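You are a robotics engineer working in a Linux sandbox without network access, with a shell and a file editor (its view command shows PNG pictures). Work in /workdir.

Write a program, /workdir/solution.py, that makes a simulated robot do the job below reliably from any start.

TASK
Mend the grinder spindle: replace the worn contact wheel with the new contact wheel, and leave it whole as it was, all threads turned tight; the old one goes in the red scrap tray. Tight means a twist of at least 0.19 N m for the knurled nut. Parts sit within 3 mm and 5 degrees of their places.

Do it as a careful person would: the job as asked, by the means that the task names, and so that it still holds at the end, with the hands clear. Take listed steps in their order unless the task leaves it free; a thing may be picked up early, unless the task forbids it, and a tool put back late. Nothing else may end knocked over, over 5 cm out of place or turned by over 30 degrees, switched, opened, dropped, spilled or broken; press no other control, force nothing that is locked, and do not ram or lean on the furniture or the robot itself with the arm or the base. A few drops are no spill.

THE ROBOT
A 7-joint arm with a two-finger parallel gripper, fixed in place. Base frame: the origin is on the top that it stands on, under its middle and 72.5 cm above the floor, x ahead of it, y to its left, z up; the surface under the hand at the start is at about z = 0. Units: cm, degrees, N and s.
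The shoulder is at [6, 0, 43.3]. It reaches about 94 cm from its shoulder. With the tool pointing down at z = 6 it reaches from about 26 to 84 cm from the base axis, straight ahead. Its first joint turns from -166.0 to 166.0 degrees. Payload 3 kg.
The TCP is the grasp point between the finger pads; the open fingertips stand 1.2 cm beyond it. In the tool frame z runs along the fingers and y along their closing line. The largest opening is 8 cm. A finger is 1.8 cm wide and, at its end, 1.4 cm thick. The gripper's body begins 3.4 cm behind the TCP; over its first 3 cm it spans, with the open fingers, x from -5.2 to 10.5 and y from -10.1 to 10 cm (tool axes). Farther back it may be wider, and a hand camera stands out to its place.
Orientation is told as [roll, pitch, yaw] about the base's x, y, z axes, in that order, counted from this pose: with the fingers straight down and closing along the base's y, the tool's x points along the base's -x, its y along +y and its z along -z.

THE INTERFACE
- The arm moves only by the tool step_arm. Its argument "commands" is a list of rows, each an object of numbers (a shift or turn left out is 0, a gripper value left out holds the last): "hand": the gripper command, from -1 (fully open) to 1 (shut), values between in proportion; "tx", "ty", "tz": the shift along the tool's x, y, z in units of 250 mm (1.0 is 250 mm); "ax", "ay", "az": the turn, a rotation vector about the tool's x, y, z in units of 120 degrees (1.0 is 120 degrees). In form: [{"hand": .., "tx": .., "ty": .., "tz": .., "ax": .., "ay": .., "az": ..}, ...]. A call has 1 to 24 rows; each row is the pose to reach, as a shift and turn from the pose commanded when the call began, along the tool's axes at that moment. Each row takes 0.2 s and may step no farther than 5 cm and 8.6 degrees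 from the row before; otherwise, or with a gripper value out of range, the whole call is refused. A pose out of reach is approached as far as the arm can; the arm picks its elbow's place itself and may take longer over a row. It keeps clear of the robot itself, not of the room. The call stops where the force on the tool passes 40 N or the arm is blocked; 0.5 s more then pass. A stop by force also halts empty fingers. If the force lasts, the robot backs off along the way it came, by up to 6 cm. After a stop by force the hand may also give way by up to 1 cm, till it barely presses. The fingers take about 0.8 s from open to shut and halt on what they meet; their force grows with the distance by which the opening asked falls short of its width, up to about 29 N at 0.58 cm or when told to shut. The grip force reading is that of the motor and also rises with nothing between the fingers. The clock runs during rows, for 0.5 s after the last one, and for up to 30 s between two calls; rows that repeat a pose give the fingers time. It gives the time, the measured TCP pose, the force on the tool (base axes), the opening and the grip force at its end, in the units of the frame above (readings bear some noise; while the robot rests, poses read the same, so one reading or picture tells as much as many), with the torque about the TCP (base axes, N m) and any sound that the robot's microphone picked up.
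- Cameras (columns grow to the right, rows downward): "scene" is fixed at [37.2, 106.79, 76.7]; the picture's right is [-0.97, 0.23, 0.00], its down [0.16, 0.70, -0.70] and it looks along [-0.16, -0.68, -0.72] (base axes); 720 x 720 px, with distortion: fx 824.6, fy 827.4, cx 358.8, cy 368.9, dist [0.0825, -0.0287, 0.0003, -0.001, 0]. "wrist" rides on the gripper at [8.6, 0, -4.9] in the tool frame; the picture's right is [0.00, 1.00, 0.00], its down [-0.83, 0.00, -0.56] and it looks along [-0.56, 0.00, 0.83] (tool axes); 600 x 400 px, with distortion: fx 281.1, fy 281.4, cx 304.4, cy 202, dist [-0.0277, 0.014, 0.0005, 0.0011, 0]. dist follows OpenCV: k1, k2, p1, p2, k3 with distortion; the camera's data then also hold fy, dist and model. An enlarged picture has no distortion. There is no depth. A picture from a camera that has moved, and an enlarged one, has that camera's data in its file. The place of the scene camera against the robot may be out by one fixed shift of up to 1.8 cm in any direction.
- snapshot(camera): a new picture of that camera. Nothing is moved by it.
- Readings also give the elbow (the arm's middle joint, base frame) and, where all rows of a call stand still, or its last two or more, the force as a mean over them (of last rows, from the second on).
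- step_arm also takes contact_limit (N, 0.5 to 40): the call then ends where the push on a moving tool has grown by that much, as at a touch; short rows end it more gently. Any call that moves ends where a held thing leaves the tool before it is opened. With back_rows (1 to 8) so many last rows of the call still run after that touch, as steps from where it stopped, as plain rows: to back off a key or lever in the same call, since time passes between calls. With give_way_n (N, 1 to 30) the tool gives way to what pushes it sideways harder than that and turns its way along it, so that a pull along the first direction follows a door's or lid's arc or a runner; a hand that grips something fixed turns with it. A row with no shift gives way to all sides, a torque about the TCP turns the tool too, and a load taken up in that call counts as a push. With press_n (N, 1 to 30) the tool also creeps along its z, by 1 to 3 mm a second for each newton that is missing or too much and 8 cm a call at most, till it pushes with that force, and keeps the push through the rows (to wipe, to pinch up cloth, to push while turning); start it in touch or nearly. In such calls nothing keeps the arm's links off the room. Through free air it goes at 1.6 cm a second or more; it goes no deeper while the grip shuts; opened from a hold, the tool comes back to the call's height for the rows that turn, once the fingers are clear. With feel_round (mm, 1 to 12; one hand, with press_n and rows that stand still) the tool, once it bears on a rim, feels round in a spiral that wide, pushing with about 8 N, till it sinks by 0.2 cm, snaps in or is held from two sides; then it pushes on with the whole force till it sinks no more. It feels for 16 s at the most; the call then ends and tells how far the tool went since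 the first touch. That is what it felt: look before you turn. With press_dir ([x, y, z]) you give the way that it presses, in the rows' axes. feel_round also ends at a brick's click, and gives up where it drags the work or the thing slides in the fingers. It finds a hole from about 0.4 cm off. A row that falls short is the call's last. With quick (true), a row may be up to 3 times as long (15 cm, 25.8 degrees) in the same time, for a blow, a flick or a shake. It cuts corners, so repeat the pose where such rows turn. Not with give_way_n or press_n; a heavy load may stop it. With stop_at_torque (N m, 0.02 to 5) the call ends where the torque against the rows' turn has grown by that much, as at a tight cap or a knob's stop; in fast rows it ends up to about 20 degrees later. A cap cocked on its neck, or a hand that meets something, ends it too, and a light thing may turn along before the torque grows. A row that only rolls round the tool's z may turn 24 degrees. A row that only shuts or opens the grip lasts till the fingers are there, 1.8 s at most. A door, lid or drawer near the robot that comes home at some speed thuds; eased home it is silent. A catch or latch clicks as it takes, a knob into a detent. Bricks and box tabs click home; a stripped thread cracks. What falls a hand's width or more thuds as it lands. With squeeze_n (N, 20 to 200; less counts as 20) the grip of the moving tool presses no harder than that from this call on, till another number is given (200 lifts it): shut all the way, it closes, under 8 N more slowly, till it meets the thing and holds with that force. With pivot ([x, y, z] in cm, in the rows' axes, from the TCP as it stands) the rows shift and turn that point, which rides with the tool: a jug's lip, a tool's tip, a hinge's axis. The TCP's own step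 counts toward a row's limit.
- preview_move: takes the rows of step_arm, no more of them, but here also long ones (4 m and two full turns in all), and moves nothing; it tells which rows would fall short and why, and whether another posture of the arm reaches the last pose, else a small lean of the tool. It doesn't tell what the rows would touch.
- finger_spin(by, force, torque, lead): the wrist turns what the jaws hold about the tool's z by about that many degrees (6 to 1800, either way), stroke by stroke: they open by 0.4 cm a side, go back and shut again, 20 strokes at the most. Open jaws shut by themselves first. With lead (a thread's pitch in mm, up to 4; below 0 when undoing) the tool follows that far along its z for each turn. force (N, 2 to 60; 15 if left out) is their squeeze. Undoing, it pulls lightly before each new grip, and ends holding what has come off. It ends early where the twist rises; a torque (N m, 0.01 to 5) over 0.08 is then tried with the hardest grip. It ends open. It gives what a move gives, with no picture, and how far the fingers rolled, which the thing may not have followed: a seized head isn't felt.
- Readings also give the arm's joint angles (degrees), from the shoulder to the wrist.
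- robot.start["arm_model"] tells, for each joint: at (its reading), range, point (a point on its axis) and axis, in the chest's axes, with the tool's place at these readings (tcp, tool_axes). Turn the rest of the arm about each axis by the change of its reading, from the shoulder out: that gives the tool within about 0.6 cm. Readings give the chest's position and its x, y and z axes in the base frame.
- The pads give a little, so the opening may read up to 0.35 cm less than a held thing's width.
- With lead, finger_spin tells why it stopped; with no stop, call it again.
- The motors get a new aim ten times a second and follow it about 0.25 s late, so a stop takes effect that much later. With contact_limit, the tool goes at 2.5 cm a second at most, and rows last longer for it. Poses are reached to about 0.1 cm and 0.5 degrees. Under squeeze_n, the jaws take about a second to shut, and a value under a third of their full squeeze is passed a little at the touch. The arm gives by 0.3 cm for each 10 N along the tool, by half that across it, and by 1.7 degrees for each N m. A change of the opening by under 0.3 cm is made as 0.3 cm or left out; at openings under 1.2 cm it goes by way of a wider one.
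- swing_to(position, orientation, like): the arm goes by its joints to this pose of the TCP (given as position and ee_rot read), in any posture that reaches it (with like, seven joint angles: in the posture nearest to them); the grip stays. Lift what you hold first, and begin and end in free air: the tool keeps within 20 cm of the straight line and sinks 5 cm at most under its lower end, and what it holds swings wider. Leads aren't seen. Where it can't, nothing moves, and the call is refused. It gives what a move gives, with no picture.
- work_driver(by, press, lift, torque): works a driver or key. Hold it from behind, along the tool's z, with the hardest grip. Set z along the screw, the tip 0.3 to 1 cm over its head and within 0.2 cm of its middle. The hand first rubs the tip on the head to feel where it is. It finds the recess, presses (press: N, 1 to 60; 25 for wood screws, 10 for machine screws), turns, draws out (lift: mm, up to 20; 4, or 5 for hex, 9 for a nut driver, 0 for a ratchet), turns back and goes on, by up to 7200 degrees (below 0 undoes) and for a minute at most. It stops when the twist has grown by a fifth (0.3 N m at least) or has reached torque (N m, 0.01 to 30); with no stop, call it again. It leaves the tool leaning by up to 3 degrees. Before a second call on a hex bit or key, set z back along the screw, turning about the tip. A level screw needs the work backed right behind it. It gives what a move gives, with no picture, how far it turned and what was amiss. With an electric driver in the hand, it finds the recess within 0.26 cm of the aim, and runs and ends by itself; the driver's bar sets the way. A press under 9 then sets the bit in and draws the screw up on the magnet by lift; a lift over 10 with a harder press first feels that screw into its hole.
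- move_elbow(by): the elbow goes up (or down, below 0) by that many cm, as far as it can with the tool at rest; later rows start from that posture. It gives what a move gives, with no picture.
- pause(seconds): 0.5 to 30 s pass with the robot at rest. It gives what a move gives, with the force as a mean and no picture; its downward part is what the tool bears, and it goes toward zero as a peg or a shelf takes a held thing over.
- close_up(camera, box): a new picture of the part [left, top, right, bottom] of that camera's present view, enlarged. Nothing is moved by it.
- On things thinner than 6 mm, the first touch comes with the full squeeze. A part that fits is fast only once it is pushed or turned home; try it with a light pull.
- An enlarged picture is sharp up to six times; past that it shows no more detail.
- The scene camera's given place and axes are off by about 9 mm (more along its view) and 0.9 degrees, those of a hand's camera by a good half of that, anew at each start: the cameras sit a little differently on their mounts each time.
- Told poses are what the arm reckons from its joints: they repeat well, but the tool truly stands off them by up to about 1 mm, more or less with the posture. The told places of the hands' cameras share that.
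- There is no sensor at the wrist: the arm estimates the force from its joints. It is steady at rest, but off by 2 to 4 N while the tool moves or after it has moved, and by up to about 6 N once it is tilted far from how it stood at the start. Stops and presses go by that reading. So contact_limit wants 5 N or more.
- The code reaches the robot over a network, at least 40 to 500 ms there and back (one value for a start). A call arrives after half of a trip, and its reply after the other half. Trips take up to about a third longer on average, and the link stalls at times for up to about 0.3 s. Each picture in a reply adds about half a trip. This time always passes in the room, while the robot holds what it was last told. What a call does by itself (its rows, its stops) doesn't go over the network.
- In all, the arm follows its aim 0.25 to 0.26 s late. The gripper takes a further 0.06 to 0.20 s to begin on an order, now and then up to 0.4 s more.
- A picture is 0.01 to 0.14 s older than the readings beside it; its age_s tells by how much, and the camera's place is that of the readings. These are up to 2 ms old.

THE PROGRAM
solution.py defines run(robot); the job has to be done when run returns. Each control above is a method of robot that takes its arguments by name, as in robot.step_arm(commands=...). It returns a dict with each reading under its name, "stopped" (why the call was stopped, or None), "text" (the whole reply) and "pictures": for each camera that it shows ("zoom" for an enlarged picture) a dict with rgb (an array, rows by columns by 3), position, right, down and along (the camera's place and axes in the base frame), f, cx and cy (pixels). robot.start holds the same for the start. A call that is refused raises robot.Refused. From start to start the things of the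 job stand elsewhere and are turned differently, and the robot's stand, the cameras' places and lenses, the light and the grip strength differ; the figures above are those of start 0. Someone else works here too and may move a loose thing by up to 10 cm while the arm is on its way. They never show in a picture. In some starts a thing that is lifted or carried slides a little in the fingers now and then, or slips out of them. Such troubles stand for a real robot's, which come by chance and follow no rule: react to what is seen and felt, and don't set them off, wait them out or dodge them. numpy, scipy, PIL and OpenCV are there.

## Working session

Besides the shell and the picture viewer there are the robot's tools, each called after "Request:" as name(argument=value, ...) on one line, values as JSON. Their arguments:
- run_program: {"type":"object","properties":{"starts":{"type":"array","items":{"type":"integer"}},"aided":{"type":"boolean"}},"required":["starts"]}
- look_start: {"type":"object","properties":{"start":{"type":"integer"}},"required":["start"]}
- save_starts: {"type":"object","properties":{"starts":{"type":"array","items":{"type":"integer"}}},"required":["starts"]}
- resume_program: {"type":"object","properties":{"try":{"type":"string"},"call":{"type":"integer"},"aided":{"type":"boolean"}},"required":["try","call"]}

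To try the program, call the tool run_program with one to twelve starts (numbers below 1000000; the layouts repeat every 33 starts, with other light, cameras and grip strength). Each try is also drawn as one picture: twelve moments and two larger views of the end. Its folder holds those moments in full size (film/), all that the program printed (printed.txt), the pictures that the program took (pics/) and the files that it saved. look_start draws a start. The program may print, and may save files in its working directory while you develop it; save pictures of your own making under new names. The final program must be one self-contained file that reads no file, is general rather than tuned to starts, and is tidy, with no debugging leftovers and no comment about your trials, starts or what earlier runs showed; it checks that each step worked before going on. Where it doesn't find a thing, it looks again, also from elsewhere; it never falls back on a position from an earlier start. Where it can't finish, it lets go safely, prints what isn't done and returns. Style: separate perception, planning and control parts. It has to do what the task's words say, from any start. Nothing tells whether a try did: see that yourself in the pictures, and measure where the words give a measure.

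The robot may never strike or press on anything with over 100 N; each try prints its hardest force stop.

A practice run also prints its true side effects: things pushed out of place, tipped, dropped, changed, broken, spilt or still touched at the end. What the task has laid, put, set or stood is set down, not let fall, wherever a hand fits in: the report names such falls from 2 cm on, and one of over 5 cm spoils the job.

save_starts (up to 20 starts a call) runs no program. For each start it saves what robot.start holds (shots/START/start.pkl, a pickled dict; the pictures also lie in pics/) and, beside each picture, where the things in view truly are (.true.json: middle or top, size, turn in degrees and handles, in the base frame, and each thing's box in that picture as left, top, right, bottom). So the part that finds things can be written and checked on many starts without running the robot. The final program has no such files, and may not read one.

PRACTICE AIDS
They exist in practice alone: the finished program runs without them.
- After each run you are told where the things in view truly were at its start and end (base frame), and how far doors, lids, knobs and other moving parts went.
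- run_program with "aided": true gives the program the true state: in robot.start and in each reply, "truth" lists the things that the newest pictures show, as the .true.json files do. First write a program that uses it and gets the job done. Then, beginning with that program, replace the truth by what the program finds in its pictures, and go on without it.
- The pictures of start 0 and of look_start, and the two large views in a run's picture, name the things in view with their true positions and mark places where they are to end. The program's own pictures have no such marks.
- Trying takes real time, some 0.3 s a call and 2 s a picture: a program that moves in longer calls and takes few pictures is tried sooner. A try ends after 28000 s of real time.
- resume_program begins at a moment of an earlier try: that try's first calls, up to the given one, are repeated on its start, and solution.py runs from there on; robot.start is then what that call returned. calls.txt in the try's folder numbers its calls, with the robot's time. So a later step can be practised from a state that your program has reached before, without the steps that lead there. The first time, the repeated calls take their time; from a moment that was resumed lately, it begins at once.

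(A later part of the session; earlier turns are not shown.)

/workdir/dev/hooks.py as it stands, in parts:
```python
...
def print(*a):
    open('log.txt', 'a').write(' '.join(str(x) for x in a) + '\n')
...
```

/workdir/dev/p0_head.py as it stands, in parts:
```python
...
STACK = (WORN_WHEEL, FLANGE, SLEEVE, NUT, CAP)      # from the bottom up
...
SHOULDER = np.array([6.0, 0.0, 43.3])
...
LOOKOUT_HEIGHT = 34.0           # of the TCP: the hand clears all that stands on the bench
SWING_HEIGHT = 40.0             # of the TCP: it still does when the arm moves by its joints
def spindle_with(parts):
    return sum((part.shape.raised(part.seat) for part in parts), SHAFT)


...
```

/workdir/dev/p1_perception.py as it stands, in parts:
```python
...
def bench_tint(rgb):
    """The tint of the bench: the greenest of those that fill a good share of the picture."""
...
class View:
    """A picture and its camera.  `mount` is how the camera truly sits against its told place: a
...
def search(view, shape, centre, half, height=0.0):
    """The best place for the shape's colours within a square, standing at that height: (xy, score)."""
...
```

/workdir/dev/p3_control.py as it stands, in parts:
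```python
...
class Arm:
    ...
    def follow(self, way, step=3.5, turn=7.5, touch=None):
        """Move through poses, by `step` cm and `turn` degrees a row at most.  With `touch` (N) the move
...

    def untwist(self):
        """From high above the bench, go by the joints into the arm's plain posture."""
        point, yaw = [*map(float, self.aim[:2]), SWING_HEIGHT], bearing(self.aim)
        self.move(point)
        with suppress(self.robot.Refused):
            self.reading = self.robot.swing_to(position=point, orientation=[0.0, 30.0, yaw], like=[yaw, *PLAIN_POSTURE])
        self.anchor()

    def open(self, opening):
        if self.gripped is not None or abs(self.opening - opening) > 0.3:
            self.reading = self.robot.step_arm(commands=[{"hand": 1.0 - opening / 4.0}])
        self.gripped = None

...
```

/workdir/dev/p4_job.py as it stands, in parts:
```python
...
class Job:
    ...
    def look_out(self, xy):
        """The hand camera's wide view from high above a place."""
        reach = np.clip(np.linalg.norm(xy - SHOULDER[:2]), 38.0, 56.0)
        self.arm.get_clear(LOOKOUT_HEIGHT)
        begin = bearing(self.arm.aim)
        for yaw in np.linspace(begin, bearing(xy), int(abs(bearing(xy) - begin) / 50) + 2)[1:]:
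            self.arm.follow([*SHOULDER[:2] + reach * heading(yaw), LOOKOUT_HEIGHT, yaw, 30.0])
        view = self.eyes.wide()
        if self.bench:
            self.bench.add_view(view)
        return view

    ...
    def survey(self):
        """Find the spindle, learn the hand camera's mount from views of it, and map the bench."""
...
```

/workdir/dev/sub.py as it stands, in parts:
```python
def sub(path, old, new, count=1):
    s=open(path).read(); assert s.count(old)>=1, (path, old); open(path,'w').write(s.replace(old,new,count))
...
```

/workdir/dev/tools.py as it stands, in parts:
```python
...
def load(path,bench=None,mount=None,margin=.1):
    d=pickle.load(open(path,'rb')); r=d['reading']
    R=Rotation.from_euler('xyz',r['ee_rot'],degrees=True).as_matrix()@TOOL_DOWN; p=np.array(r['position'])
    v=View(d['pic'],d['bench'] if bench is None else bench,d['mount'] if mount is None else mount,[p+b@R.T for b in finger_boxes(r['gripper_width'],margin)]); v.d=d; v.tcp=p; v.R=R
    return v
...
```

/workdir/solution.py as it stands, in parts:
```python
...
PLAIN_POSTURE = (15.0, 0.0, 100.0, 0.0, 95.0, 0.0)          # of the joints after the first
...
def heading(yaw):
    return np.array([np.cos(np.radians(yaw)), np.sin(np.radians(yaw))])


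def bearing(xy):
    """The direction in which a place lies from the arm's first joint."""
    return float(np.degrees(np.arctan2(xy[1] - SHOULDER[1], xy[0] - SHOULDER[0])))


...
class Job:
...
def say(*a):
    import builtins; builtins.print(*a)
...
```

```bash
cd /workdir; cat > /tmp/st.py <<'E'
import pickle, json, numpy as np, os
exec(open('dev/p0_head.py').read()); exec(open('dev/p1_perception.py').read())
rows=[]
for s in sorted(int(x) for x in os.listdir('shots')):
    d=pickle.load(open(f'shots/{s}/start.pkl','rb'))
    t=json.load(open(f'shots/{s}/pics/000_scene.true.json'))
    t=t if isinstance(t,list) else t.get('things',t)
    sp=[x for x in t if x['name']=='thread cap']
    p=np.array(d['position'])
    b=np.degrees(np.arctan2(p[1],p[0]-6))
    pic=d['pictures']['scene']; v=View(pic,bench_tint(pic['rgb']))
    xy,sc=search(v,spindle_with(STACK),SHOULDER[:2],70)
    err=np.linalg.norm(xy-sp[0]['centre'][:2]) if sp else -1
    j=d['joint angles']
    flag = abs(j[2])>30 or np.hypot(p[0]-6,p[1])<37 or abs(b)>100 or sc<0.45 or err>4
    if flag: print(s,s%33,d['position'],f"r{np.hypot(p[0]-6,p[1]):.0f} b{b:.0f}",j, sp[0]['centre'][:2] if sp else None, f'score {sc:.2f} err {err:.1f}', d['pictures']['scene']['position'], d['elbow'])
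E
python3 /tmp/st.py
```

```text
13 13 [-1.0, 45.79, 38.54] r46 b99 [44.1, -18.7, 52.8, 137.9, 18.4, 55.0, 84.6] [20.3, 43.3] score 0.66 err 2.2 [ 37.78 119.29  65.01] [-2.51, 0.9, 74.8]
21 21 [39.76, -13.06, 38.97] r36 b-21 [-21.0, -30.3, -0.2, 155.0, -0.1, 55.4, -21.1] [43.3, -13.3] score 0.67 err 3.0 [113.87 -22.72  75.77] [-2.32, 3.09, 74.7]
25 25 [6.54, 47.38, 33.45] r47 b89 [73.5, -5.0, 15.9, 139.8, 1.8, 44.9, 87.9] [34.5, 29.1] score 0.62 err 4.4 [62.23 94.61 79.59] [5.31, 5.61, 75.51]
27 27 [28.41, -29.36, 40.09] r37 b-53 [-51.9, -29.8, -0.7, 152.9, -0.4, 57.0, -52.2] [11.2, -45.0] score 0.63 err 4.9 [  77.43 -117.33   95.17] [0.69, 6.72, 74.78]
29 29 [40.32, -27.02, 38.49] r44 b-38 [14.9, -25.1, -51.3, 142.2, -23.4, 56.4, -20.3] [39.7, -16.8] score 0.61 err 1.7 [47.54 50.33 61.61] [-0.81, -8.51, 74.09]
31 31 [25.9, 40.29, 41.95] r45 b64 [61.2, -16.1, 2.3, 138.0, 0.8, 58.1, 63.1] [41.6, 22.1] score 0.60 err 5.4 [ 49.13 103.58  61.92] [5.31, -0.61, 75.89]
34 1 [-8.91, 32.38, 33.09] r36 b115 [53.2, -51.1, 63.6, 156.6, 51.0, 63.9, 76.5] [20.3, 43.3] score 0.65 err 1.2 [ 11.65 138.02 100.89] [-13.3, -13.39, 66.0]
35 2 [38.95, -16.48, 40.34] r37 b-27 [-26.2, -30.2, -0.4, 152.7, -0.2, 57.4, -26.4] [39.7, -23.9] score 0.66 err 1.7 [104.7  -53.64  72.59] [-1.89, 3.81, 74.82]
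37 4 [1.42, 44.55, 36.22] r45 b96 [50.4, -16.6, 45.0, 142.5, 15.2, 50.4, 84.4] [27.4, 36.2] score 0.66 err 0.6 [ 40.65 109.39  70.56] [-0.72, 1.1, 75.29]
39 6 [43.97, -20.51, 35.15] r43 b-28 [15.5, -18.5, -43.9, 145.9, -17.0, 49.0, -15.5] [46.8, -9.8] score 0.66 err 0.7 [121.78 -23.55  64.69] [3.3, -6.69, 75.19]
40 7 [-16.35, -47.95, 31.66] r53 b-115 [-114.0, 5.6, -0.9, 129.9, 0.2, 44.5, -115.0] [11.2, -35.0] score 0.67 err 2.0 [50.45 16.83 62.33] [1.32, -10.3, 73.9]
43 10 [46.73, 12.98, 32.34] r43 b18 [17.4, -11.1, 0.3, 148.8, 0.1, 42.3, 17.6] [45.0, 6.2] score 0.57 err 5.2 [119.74  32.92  65.25] [7.9, 0.59, 75.9]
53 20 [25.9, 34.53, 42.49] r40 b60 [57.9, -25.8, 2.0, 145.9, 1.0, 59.8, 59.2] [45.0, 16.2] score 0.61 err 5.0 [133.81  73.89  87.05] [2.41, -5.2, 75.3]
57 24 [-8.71, 54.16, 35.51] r56 b105 [125.3, 7.5, -20.6, 121.4, 3.5, 51.5, 102.6] [20.3, 43.3] score 0.62 err 3.2 [ 19.9  117.73  73.38] [1.51, 11.3, 73.59]
58 25 [26.52, 28.99, 41.8] r36 b55 [52.1, -34.0, 2.4, 153.3, 1.5, 60.6, 53.4] [34.5, 29.1] score 0.63 err 0.7 [61.35 87.49 83.16] [-0.88, -8.3, 74.11]
60 27 [-28.77, -44.54, 40.23] r57 b-128 [-124.5, 4.5, -3.5, 117.3, 0.3, 58.2, -128.1] [11.2, -45.0] score 0.59 err 1.5 [ 66.36 -87.93 114.43] [-0.51, -8.5, 74.22]
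67 1 [-0.82, 46.39, 41.83] r47 b98 [48.6, -18.7, 47.1, 134.2, 15.7, 59.8, 86.1] [20.3, 43.3] score 0.62 err 0.5 [ 20.44 103.76  85.85] [-1.69, 0.4, 75.0]
73 7 [21.38, -51.08, 32.84] r53 b-73 [-72.5, 5.1, -0.7, 128.5, 0.1, 46.4, -73.1] [11.2, -35.0] score 0.64 err 4.6 [60.9   3.95 71.45] [9.21, -10.6, 74.01]
90 24 [-2.7, 40.98, 34.41] r42 b102 [52.5, -22.7, 49.9, 148.3, 23.0, 49.1, 84.6] [20.3, 43.3] score 0.64 err 1.2 [ 34.   105.85  83.09] [-3.41, -1.91, 74.49]
99 0 [-11.54, 41.64, 39.02] r45 b113 [96.6, -14.1, 15.8, 140.0, 4.8, 53.7, 109.1] [20.3, 43.3] score 0.63 err 3.2 [-83.13  32.21  78.7 ] [3.8, -0.2, 75.9]
106 7 [-21.95, -37.41, 40.61] r47 b-127 [-123.9, -12.1, -2.8, 136.0, -0.8, 56.1, -126.2] [11.2, -35.0] score 0.64 err 2.4 [  49.   -134.98   82.68] [4.9, -1.0, 75.91]
117 18 [49.34, -12.64, 33.95] r45 b-16 [22.1, -11.3, -38.4, 143.5, -9.8, 45.9, -9.0] [21.2, -25.0] score 0.60 err 3.7 [ 62.37 -93.42 117.46] [7.99, -4.7, 75.61]
132 0 [-8.71, 54.25, 34.08] r56 b105 [126.1, 9.0, -21.5, 121.9, 4.4, 49.7, 102.0] [20.3, 43.3] score 0.64 err 4.3 [ 38.53 123.08  65.88] [1.0, 11.91, 73.29]
133 1 [41.7, 35.39, 37.33] r50 b45 [42.5, -3.6, 2.2, 131.9, 0.2, 51.7, 44.5] [20.3, 43.3] score 0.65 err 4.1 [  6.92 144.48  90.39] [10.4, 4.41, 75.39]
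150 18 [-6.39, -50.4, 39.48] r52 b-104 [-103.1, -2.6, -0.7, 127.2, 0.0, 55.4, -103.7] [21.2, -25.0] score 0.62 err 1.8 [ 72.06 -92.2  107.28] [4.39, -6.59, 75.19]
159 27 [-12.37, -45.62, 35.0] r49 b-112 [-111.0, -3.4, -1.0, 135.6, 0.1, 47.8, -111.8] [11.2, -45.0] score 0.63 err 1.4 [  71.78 -136.08   77.68] [3.6, -5.9, 75.29]
166 1 [41.86, 25.82, 40.63] r44 b36 [33.9, -16.5, 1.8, 140.5, 0.6, 55.9, 35.2] [20.3, 43.3] score 0.61 err 4.5 [ 41.76 147.45  80.14] [4.89, -0.41, 75.9]
172 7 [-26.29, -44.44, 35.93] r55 b-126 [-124.7, 4.9, -1.3, 123.6, 0.2, 51.4, -126.2] [11.2, -35.0] score 0.61 err 1.1 [ 38.53 -86.31  85.87] [-0.41, -8.9, 74.1]
178 13 [20.77, 33.92, 33.31] r37 b66 [65.0, -22.7, 1.5, 158.3, 0.9, 44.5, 65.8] [20.3, 43.3] score 0.67 err 2.0 [-77.85  39.72  80.13] [3.9, -4.11, 75.58]
192 27 [-20.78, -48.1, 37.44] r55 b-119 [-118.9, 4.0, -0.2, 122.3, 0.0, 53.6, -119.1] [11.2, -45.0] score 0.64 err 3.4 [  75.7  -123.04   83.97] [0.88, -9.11, 74.3]
202 4 [27.2, 30.08, 32.42] r37 b55 [52.4, -21.9, 2.6, 159.1, 1.4, 42.8, 53.7] [27.4, 36.2] score 0.62 err 2.5 [ 51.26 106.75  70.73] [3.19, -3.09, 75.71]
222 24 [31.85, 25.36, 41.46] r36 b44 [43.0, -32.3, 1.3, 152.5, 0.8, 59.8, 43.7] [20.3, 43.3] score 0.66 err 2.5 [ 34.11 114.33  72.96] [-1.42, -6.6, 74.39]
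225 27 [17.47, -40.1, 32.93] r42 b-74 [-73.6, -13.5, -0.5, 150.3, -0.1, 43.3, -73.9] [11.2, -45.0] score 0.63 err 4.4 [ 51.35 -90.87  83.8 ] [6.09, -0.6, 76.02]
```

```bash
cd /workdir; cat dev/mont.py; python3 dev/mont.py /tmp/a.png 4 450 $(for s in 34 13 29 39 57 90 117 60 99 178 106 172; do echo shots/$s/pics/000_scene.png; done)
```

```text
import sys
from PIL import Image
# mont.py out cols width files...
out,cols,w=sys.argv[1],int(sys.argv[2]),int(sys.argv[3]); fs=sys.argv[4:]
ims=[Image.open(f).convert('RGB') for f in fs]
ims=[i.resize((w,int(i.height*w/i.width)),Image.LANCZOS) for i in ims]
rows=[ims[k:k+cols] for k in range(0,len(ims),cols)]
H=[max(i.height for i in r) for r in rows]
im=Image.new('RGB',(cols*w,sum(H)))
y=0
for r,h in zip(rows,H):
    for j,i in enumerate(r): im.paste(i,(j*w,y))
    y+=h
im.save(out)
```

View /tmp/a.png

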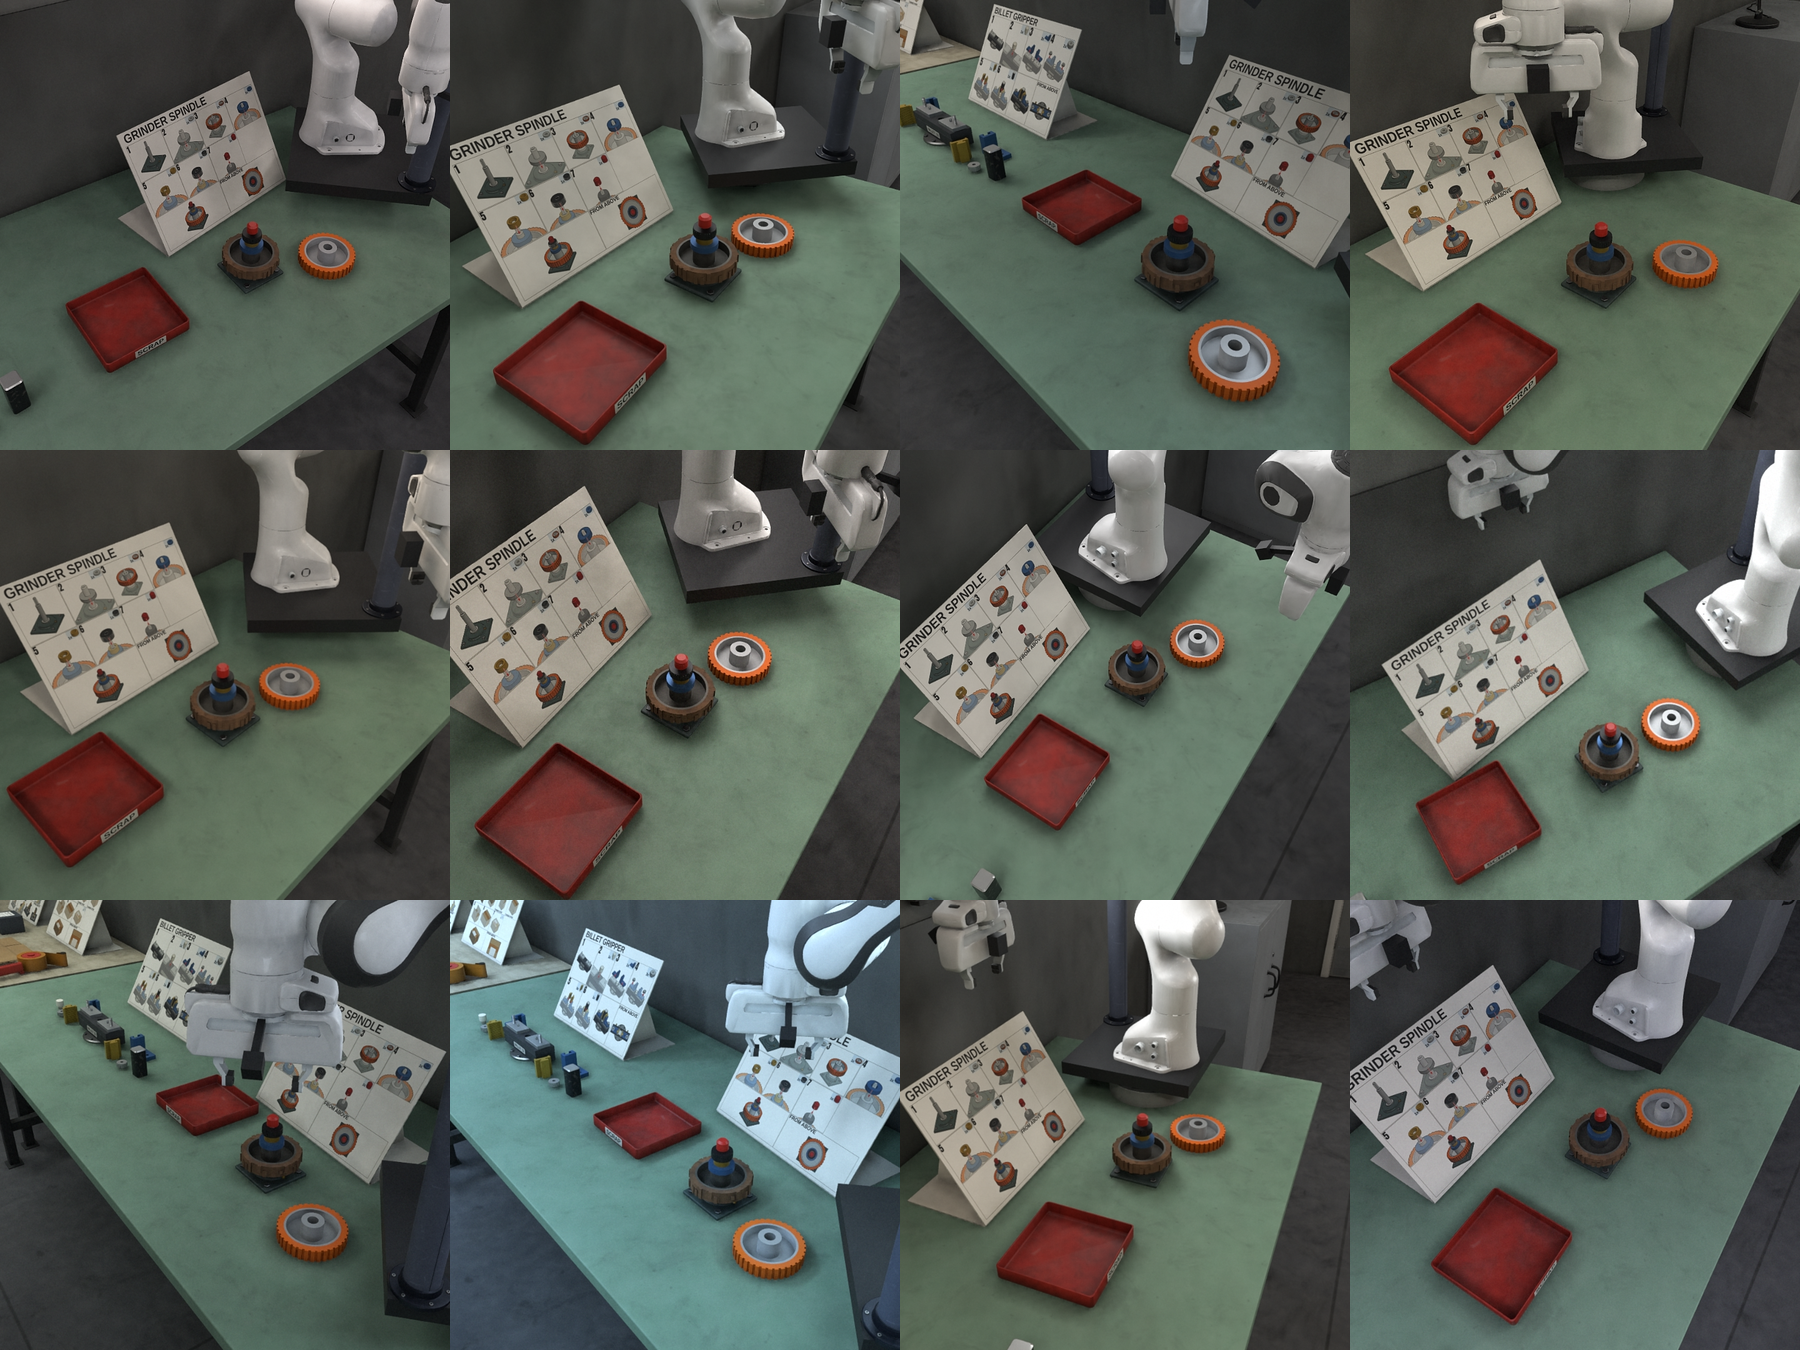

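```bash
cd /workdir; cat dev/build.sh; cat > dev/x_start.py <<'E'
def run(robot):
    job = Job(robot); arm = job.arm
    say('start', arm.pose, arm.reading['joint angles'], arm.reading['elbow'])
    b = bearing(arm.aim)
    def pv(name, way):
        way = np.vstack([arm.pose, way]); way = np.vstack([np.linspace(a, c, 9)[1:] for a, c in zip(way, way[1:])])
        say(name, robot.preview_move(commands=arm.rows(way))['text'][:400].replace('\n', ' | '))
    pv('out', [*SHOULDER[:2] + 50 * heading(b), arm.aim[2], arm.yaw, 0])
    pv('out up', [*SHOULDER[:2] + 50 * heading(b), 40, arm.yaw, 0])
    pv('out up yaw', [*SHOULDER[:2] + 50 * heading(b), 40, b, 0])
    pv('up', [*arm.aim[:2], 40, arm.yaw, 0])
    pv('yaw', [*arm.aim, b, 0])
    pv('straight', [20, 42, 34, 72, 30])
    pv('straight no turn', [20, 42, 34, arm.yaw, 0])
    try:
        r = robot.swing_to(position=[22.0, 48.0, 40.0], orientation=[0.0, 30.0, 72.0], like=[72.0, *PLAIN_POSTURE])
        say(r['text'])
    except robot.Refused as e:
        say('refused', e)
E
dev/build.sh dev x_start.py; tail -5 solution.py
```

```text
#!/bin/bash
cd /workdir/dev; cat p0_head.py p1_perception.py p2_planning.py p3_control.py p4_job.py > ../solution.py
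[ "$1" = final ] || cat hooks.py >> ../solution.py
[ -n "$2" ] && cat $2 >> ../solution.py
cd ..; python3 -c "import runpy; runpy.run_path('solution.py')"
    try:
        r = robot.swing_to(position=[22.0, 48.0, 40.0], orientation=[0.0, 30.0, 72.0], like=[72.0, *PLAIN_POSTURE])
        say(r['text'])
    except robot.Refused as e:
        say('refused', e)
```

Request:
run_program(starts=[34,90,57])

```text
start 34: the program ran to its end; ended at 2 s after 8 calls; force stops 0; side effects: none; picture: runs/053_start34/film.png
truly, at the start (base frame, cm): new contact wheel middle [3.4, 36.9, 2.0], turned -129.0 degrees; clamp flange middle [20.3, 43.3, 8.0], turned -135.0 degrees; spacer sleeve middle [20.3, 43.3, 9.3], turned -135.0 degrees; knurled nut middle [20.3, 43.3, 10.9], turned -135.0 degrees; thread cap middle [20.3, 43.3, 13.1], turned -135.0 degrees; worn contact wheel middle [20.3, 43.3, 5.4], turned -135.0 degrees; red scrap tray top [43.7, 62.4, 0.4], turned -135.0 degrees
truly, at the end (base frame, cm): new contact wheel middle [3.4, 36.9, 2.0], turned -129.0 degrees; clamp flange middle [20.3, 43.3, 8.0], turned -135.0 degrees; spacer sleeve middle [20.3, 43.3, 9.3], turned -135.0 degrees; knurled nut middle [20.3, 43.3, 10.9], turned -135.0 degrees; thread cap middle [20.3, 43.3, 13.1], turned -135.0 degrees; worn contact wheel middle [20.3, 43.3, 5.4], turned -135.0 degrees; red scrap tray top [43.7, 62.4, 0.4], turned -135.0 degrees
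start [-8.91 32.38 33.09  0.    0.  ] [53.2, -51.1, 63.6, 156.6, 51.0, 63.9, 76.5] [-13.3, -13.39, 66.0]
out every row is in reach
out up every row is in reach
out up yaw every row is in reach
up every row is in reach
yaw every row is in reach
straight would fall short: row 2, 3, 4, 5, 6, 7, 8 (row 2: the arm would meet the robot's body; short by 2.9 cm and 7.0 degrees; another posture of the arm reaches the last pose)
straight no turn would fall short: row 2, 3, 4, 5, 6, 7, 8 (row 2: the arm would meet the robot's body; short by 1.0 cm and 0.0 degrees; another posture of the arm reaches the last pose)
refused it found no way there; nothing moved

start 90: the program ran to its end; ended at 5 s after 8 calls; force stops 0; side effects: none; picture: runs/053_start90/film.png
truly, at the start (base frame, cm): new contact wheel middle [5.9, 33.9, 2.0], turned -129.0 degrees; clamp flange middle [20.3, 43.3, 8.0], turned -135.0 degrees; spacer sleeve middle [20.3, 43.3, 9.3], turned -135.0 degrees; knurled nut middle [20.3, 43.3, 10.9], turned -135.0 degrees; thread cap middle [20.3, 43.3, 13.1], turned -135.0 degrees; worn contact wheel middle [20.3, 43.3, 5.4], turned -135.0 degrees; red scrap tray top [43.7, 62.4, 0.4], turned -135.0 degrees
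truly, at the end (base frame, cm): new contact wheel middle [5.9, 33.9, 2.0], turned -129.0 degrees; clamp flange middle [20.3, 43.3, 8.0], turned -135.0 degrees; spacer sleeve middle [20.3, 43.3, 9.3], turned -135.0 degrees; knurled nut middle [20.3, 43.3, 10.9], turned -135.0 degrees; thread cap middle [20.3, 43.3, 13.1], turned -135.0 degrees; worn contact wheel middle [20.3, 43.3, 5.4], turned -135.0 degrees; red scrap tray top [43.7, 62.4, 0.4], turned -135.0 degrees; leaflet middle [42.7, 25.6, 13.3], turned -133.0 degrees
start [-2.7  40.98 34.41  0.    0.1 ] [52.5, -22.7, 49.9, 148.3, 23.0, 49.1, 84.6] [-3.41, -1.91, 74.49]
out every row is in reach
out up every row is in reach
out up yaw every row is in reach
up every row is in reach
yaw every row is in reach
straight every row is in reach
straight no turn every row is in reach
clock: 4.5
position: [22.01, 47.99, 40.0]
ee_rot: [0.2, 29.8, 72.0]
contact_force: [1.3, 1.0, 1.1]
wrist_torque: [-0.13, 0.02, -0.03]
gripper_width: 8.01
grip_force: 0.0
joint angles: [70.1, 13.1, 1.6, 103.5, -0.3, 93.1, -0.2]
elbow: [11.0, 14.39, 72.19]
chest position: [0.02, -0.01, 43.3]
chest axes: [[1.0, -0.0001, 0.0], [0.0001, 1.0, 0.0], [0.0, 0.0, 1.0]]

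start 57: the program ran to its end; ended at 4 s after 8 calls; force stops 0; side effects: none; picture: runs/053_start57/film.png
truly, at the start (base frame, cm): new contact wheel middle [5.9, 33.9, 2.0], turned -129.0 degrees; clamp flange middle [20.3, 43.3, 8.0], turned -135.0 degrees; spacer sleeve middle [20.3, 43.3, 9.3], turned -135.0 degrees; knurled nut middle [20.3, 43.3, 10.9], turned -135.0 degrees; thread cap middle [20.3, 43.3, 13.1], turned -135.0 degrees; worn contact wheel middle [20.3, 43.3, 5.4], turned -135.0 degrees; red scrap tray top [43.7, 62.4, 0.4], turned -135.0 degrees
truly, at the end (base frame, cm): new contact wheel middle [5.9, 33.9, 2.0], turned -129.0 degrees; clamp flange middle [20.3, 43.3, 8.0], turned -135.0 degrees; spacer sleeve middle [20.3, 43.3, 9.3], turned -135.0 degrees; knurled nut middle [20.3, 43.3, 10.9], turned -135.0 degrees; thread cap middle [20.3, 43.3, 13.1], turned -135.0 degrees; worn contact wheel middle [20.3, 43.3, 5.4], turned -135.0 degrees; red scrap tray top [43.7, 62.4, 0.4], turned -135.0 degrees; leaflet middle [42.7, 25.6, 13.3], turned -133.0 degrees
start [-8.71 54.16 35.51  0.1   0.1 ] [125.3, 7.5, -20.6, 121.4, 3.5, 51.5, 102.6] [1.51, 11.3, 73.59]
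out every row is in reach
out up every row is in reach
out up yaw every row is in reach
up every row is in reach
yaw every row is in reach
straight every row is in reach
straight no turn every row is in reach
clock: 3.8
position: [22.03, 48.0, 40.04]
ee_rot: [0.1, 29.7, 72.1]
contact_force: [1.0, 1.4, -1.3]
wrist_torque: [0.03, 0.06, -0.26]
gripper_width: 8.0
grip_force: 0.0
joint angles: [70.5, 13.1, 1.2, 103.5, -0.4, 93.1, -0.3]
elbow: [10.89, 14.39, 72.21]
chest position: [0.02, -0.01, 43.29]
chest axes: [[1.0, -0.0001, 0.0], [0.0001, 1.0, 0.0], [0.0, 0.0, 1.0]]
```

```bash
cd /workdir; cat dev/sub.py; python3 - <<'E'
exec(open('dev/sub.py').read())
sub(P4, """            self.arm.follow([*SHOULDER[:2] + reach * heading(yaw), LOOKOUT_HEIGHT, yaw, 30.0])
""", """            pose = [*SHOULDER[:2] + reach * heading(yaw), LOOKOUT_HEIGHT, yaw, 30.0]
            if not self.arm.follow(pose):
                self.arm.stretch()
                self.arm.follow(pose)
""")
sub(P3, """    def untwist(self):
""", """    def stretch(self):
        \"\"\"Take the empty hand out and up, where the folded arm is in its own way.\"\"\"
        yaw = bearing(self.aim)
        self.follow([*SHOULDER[:2] + 52.0 * heading(yaw), SWING_HEIGHT, yaw, 0.0])

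    def untwist(self):
""")
E
cat > dev/x_survey.py <<'E'
def run(robot):
    job = Job(robot); arm = job.arm
    say('start', arm.pose, arm.reading['joint angles'])
    try:
        job.survey()
        say('ok', job.spindle, job.places, arm.reading['joint angles'], 'mount', np.degrees(job.eyes.mount[:3]), job.eyes.mount[3:])
    except Trouble as e:
        say('FAILED', e)
    say(''.join(l for l in open('log.txt') if l.startswith(('calib', '   [')) ))
E
dev/build.sh dev x_survey.py
```

```text
def sub(path, old, new, count=1):
    s=open(path).read(); assert s.count(old)>=1, (path, old); open(path,'w').write(s.replace(old,new,count))
P0='dev/p0_head.py'; P1='dev/p1_perception.py'; P2='dev/p2_planning.py'; P3='dev/p3_control.py'; P4='dev/p4_job.py'
```

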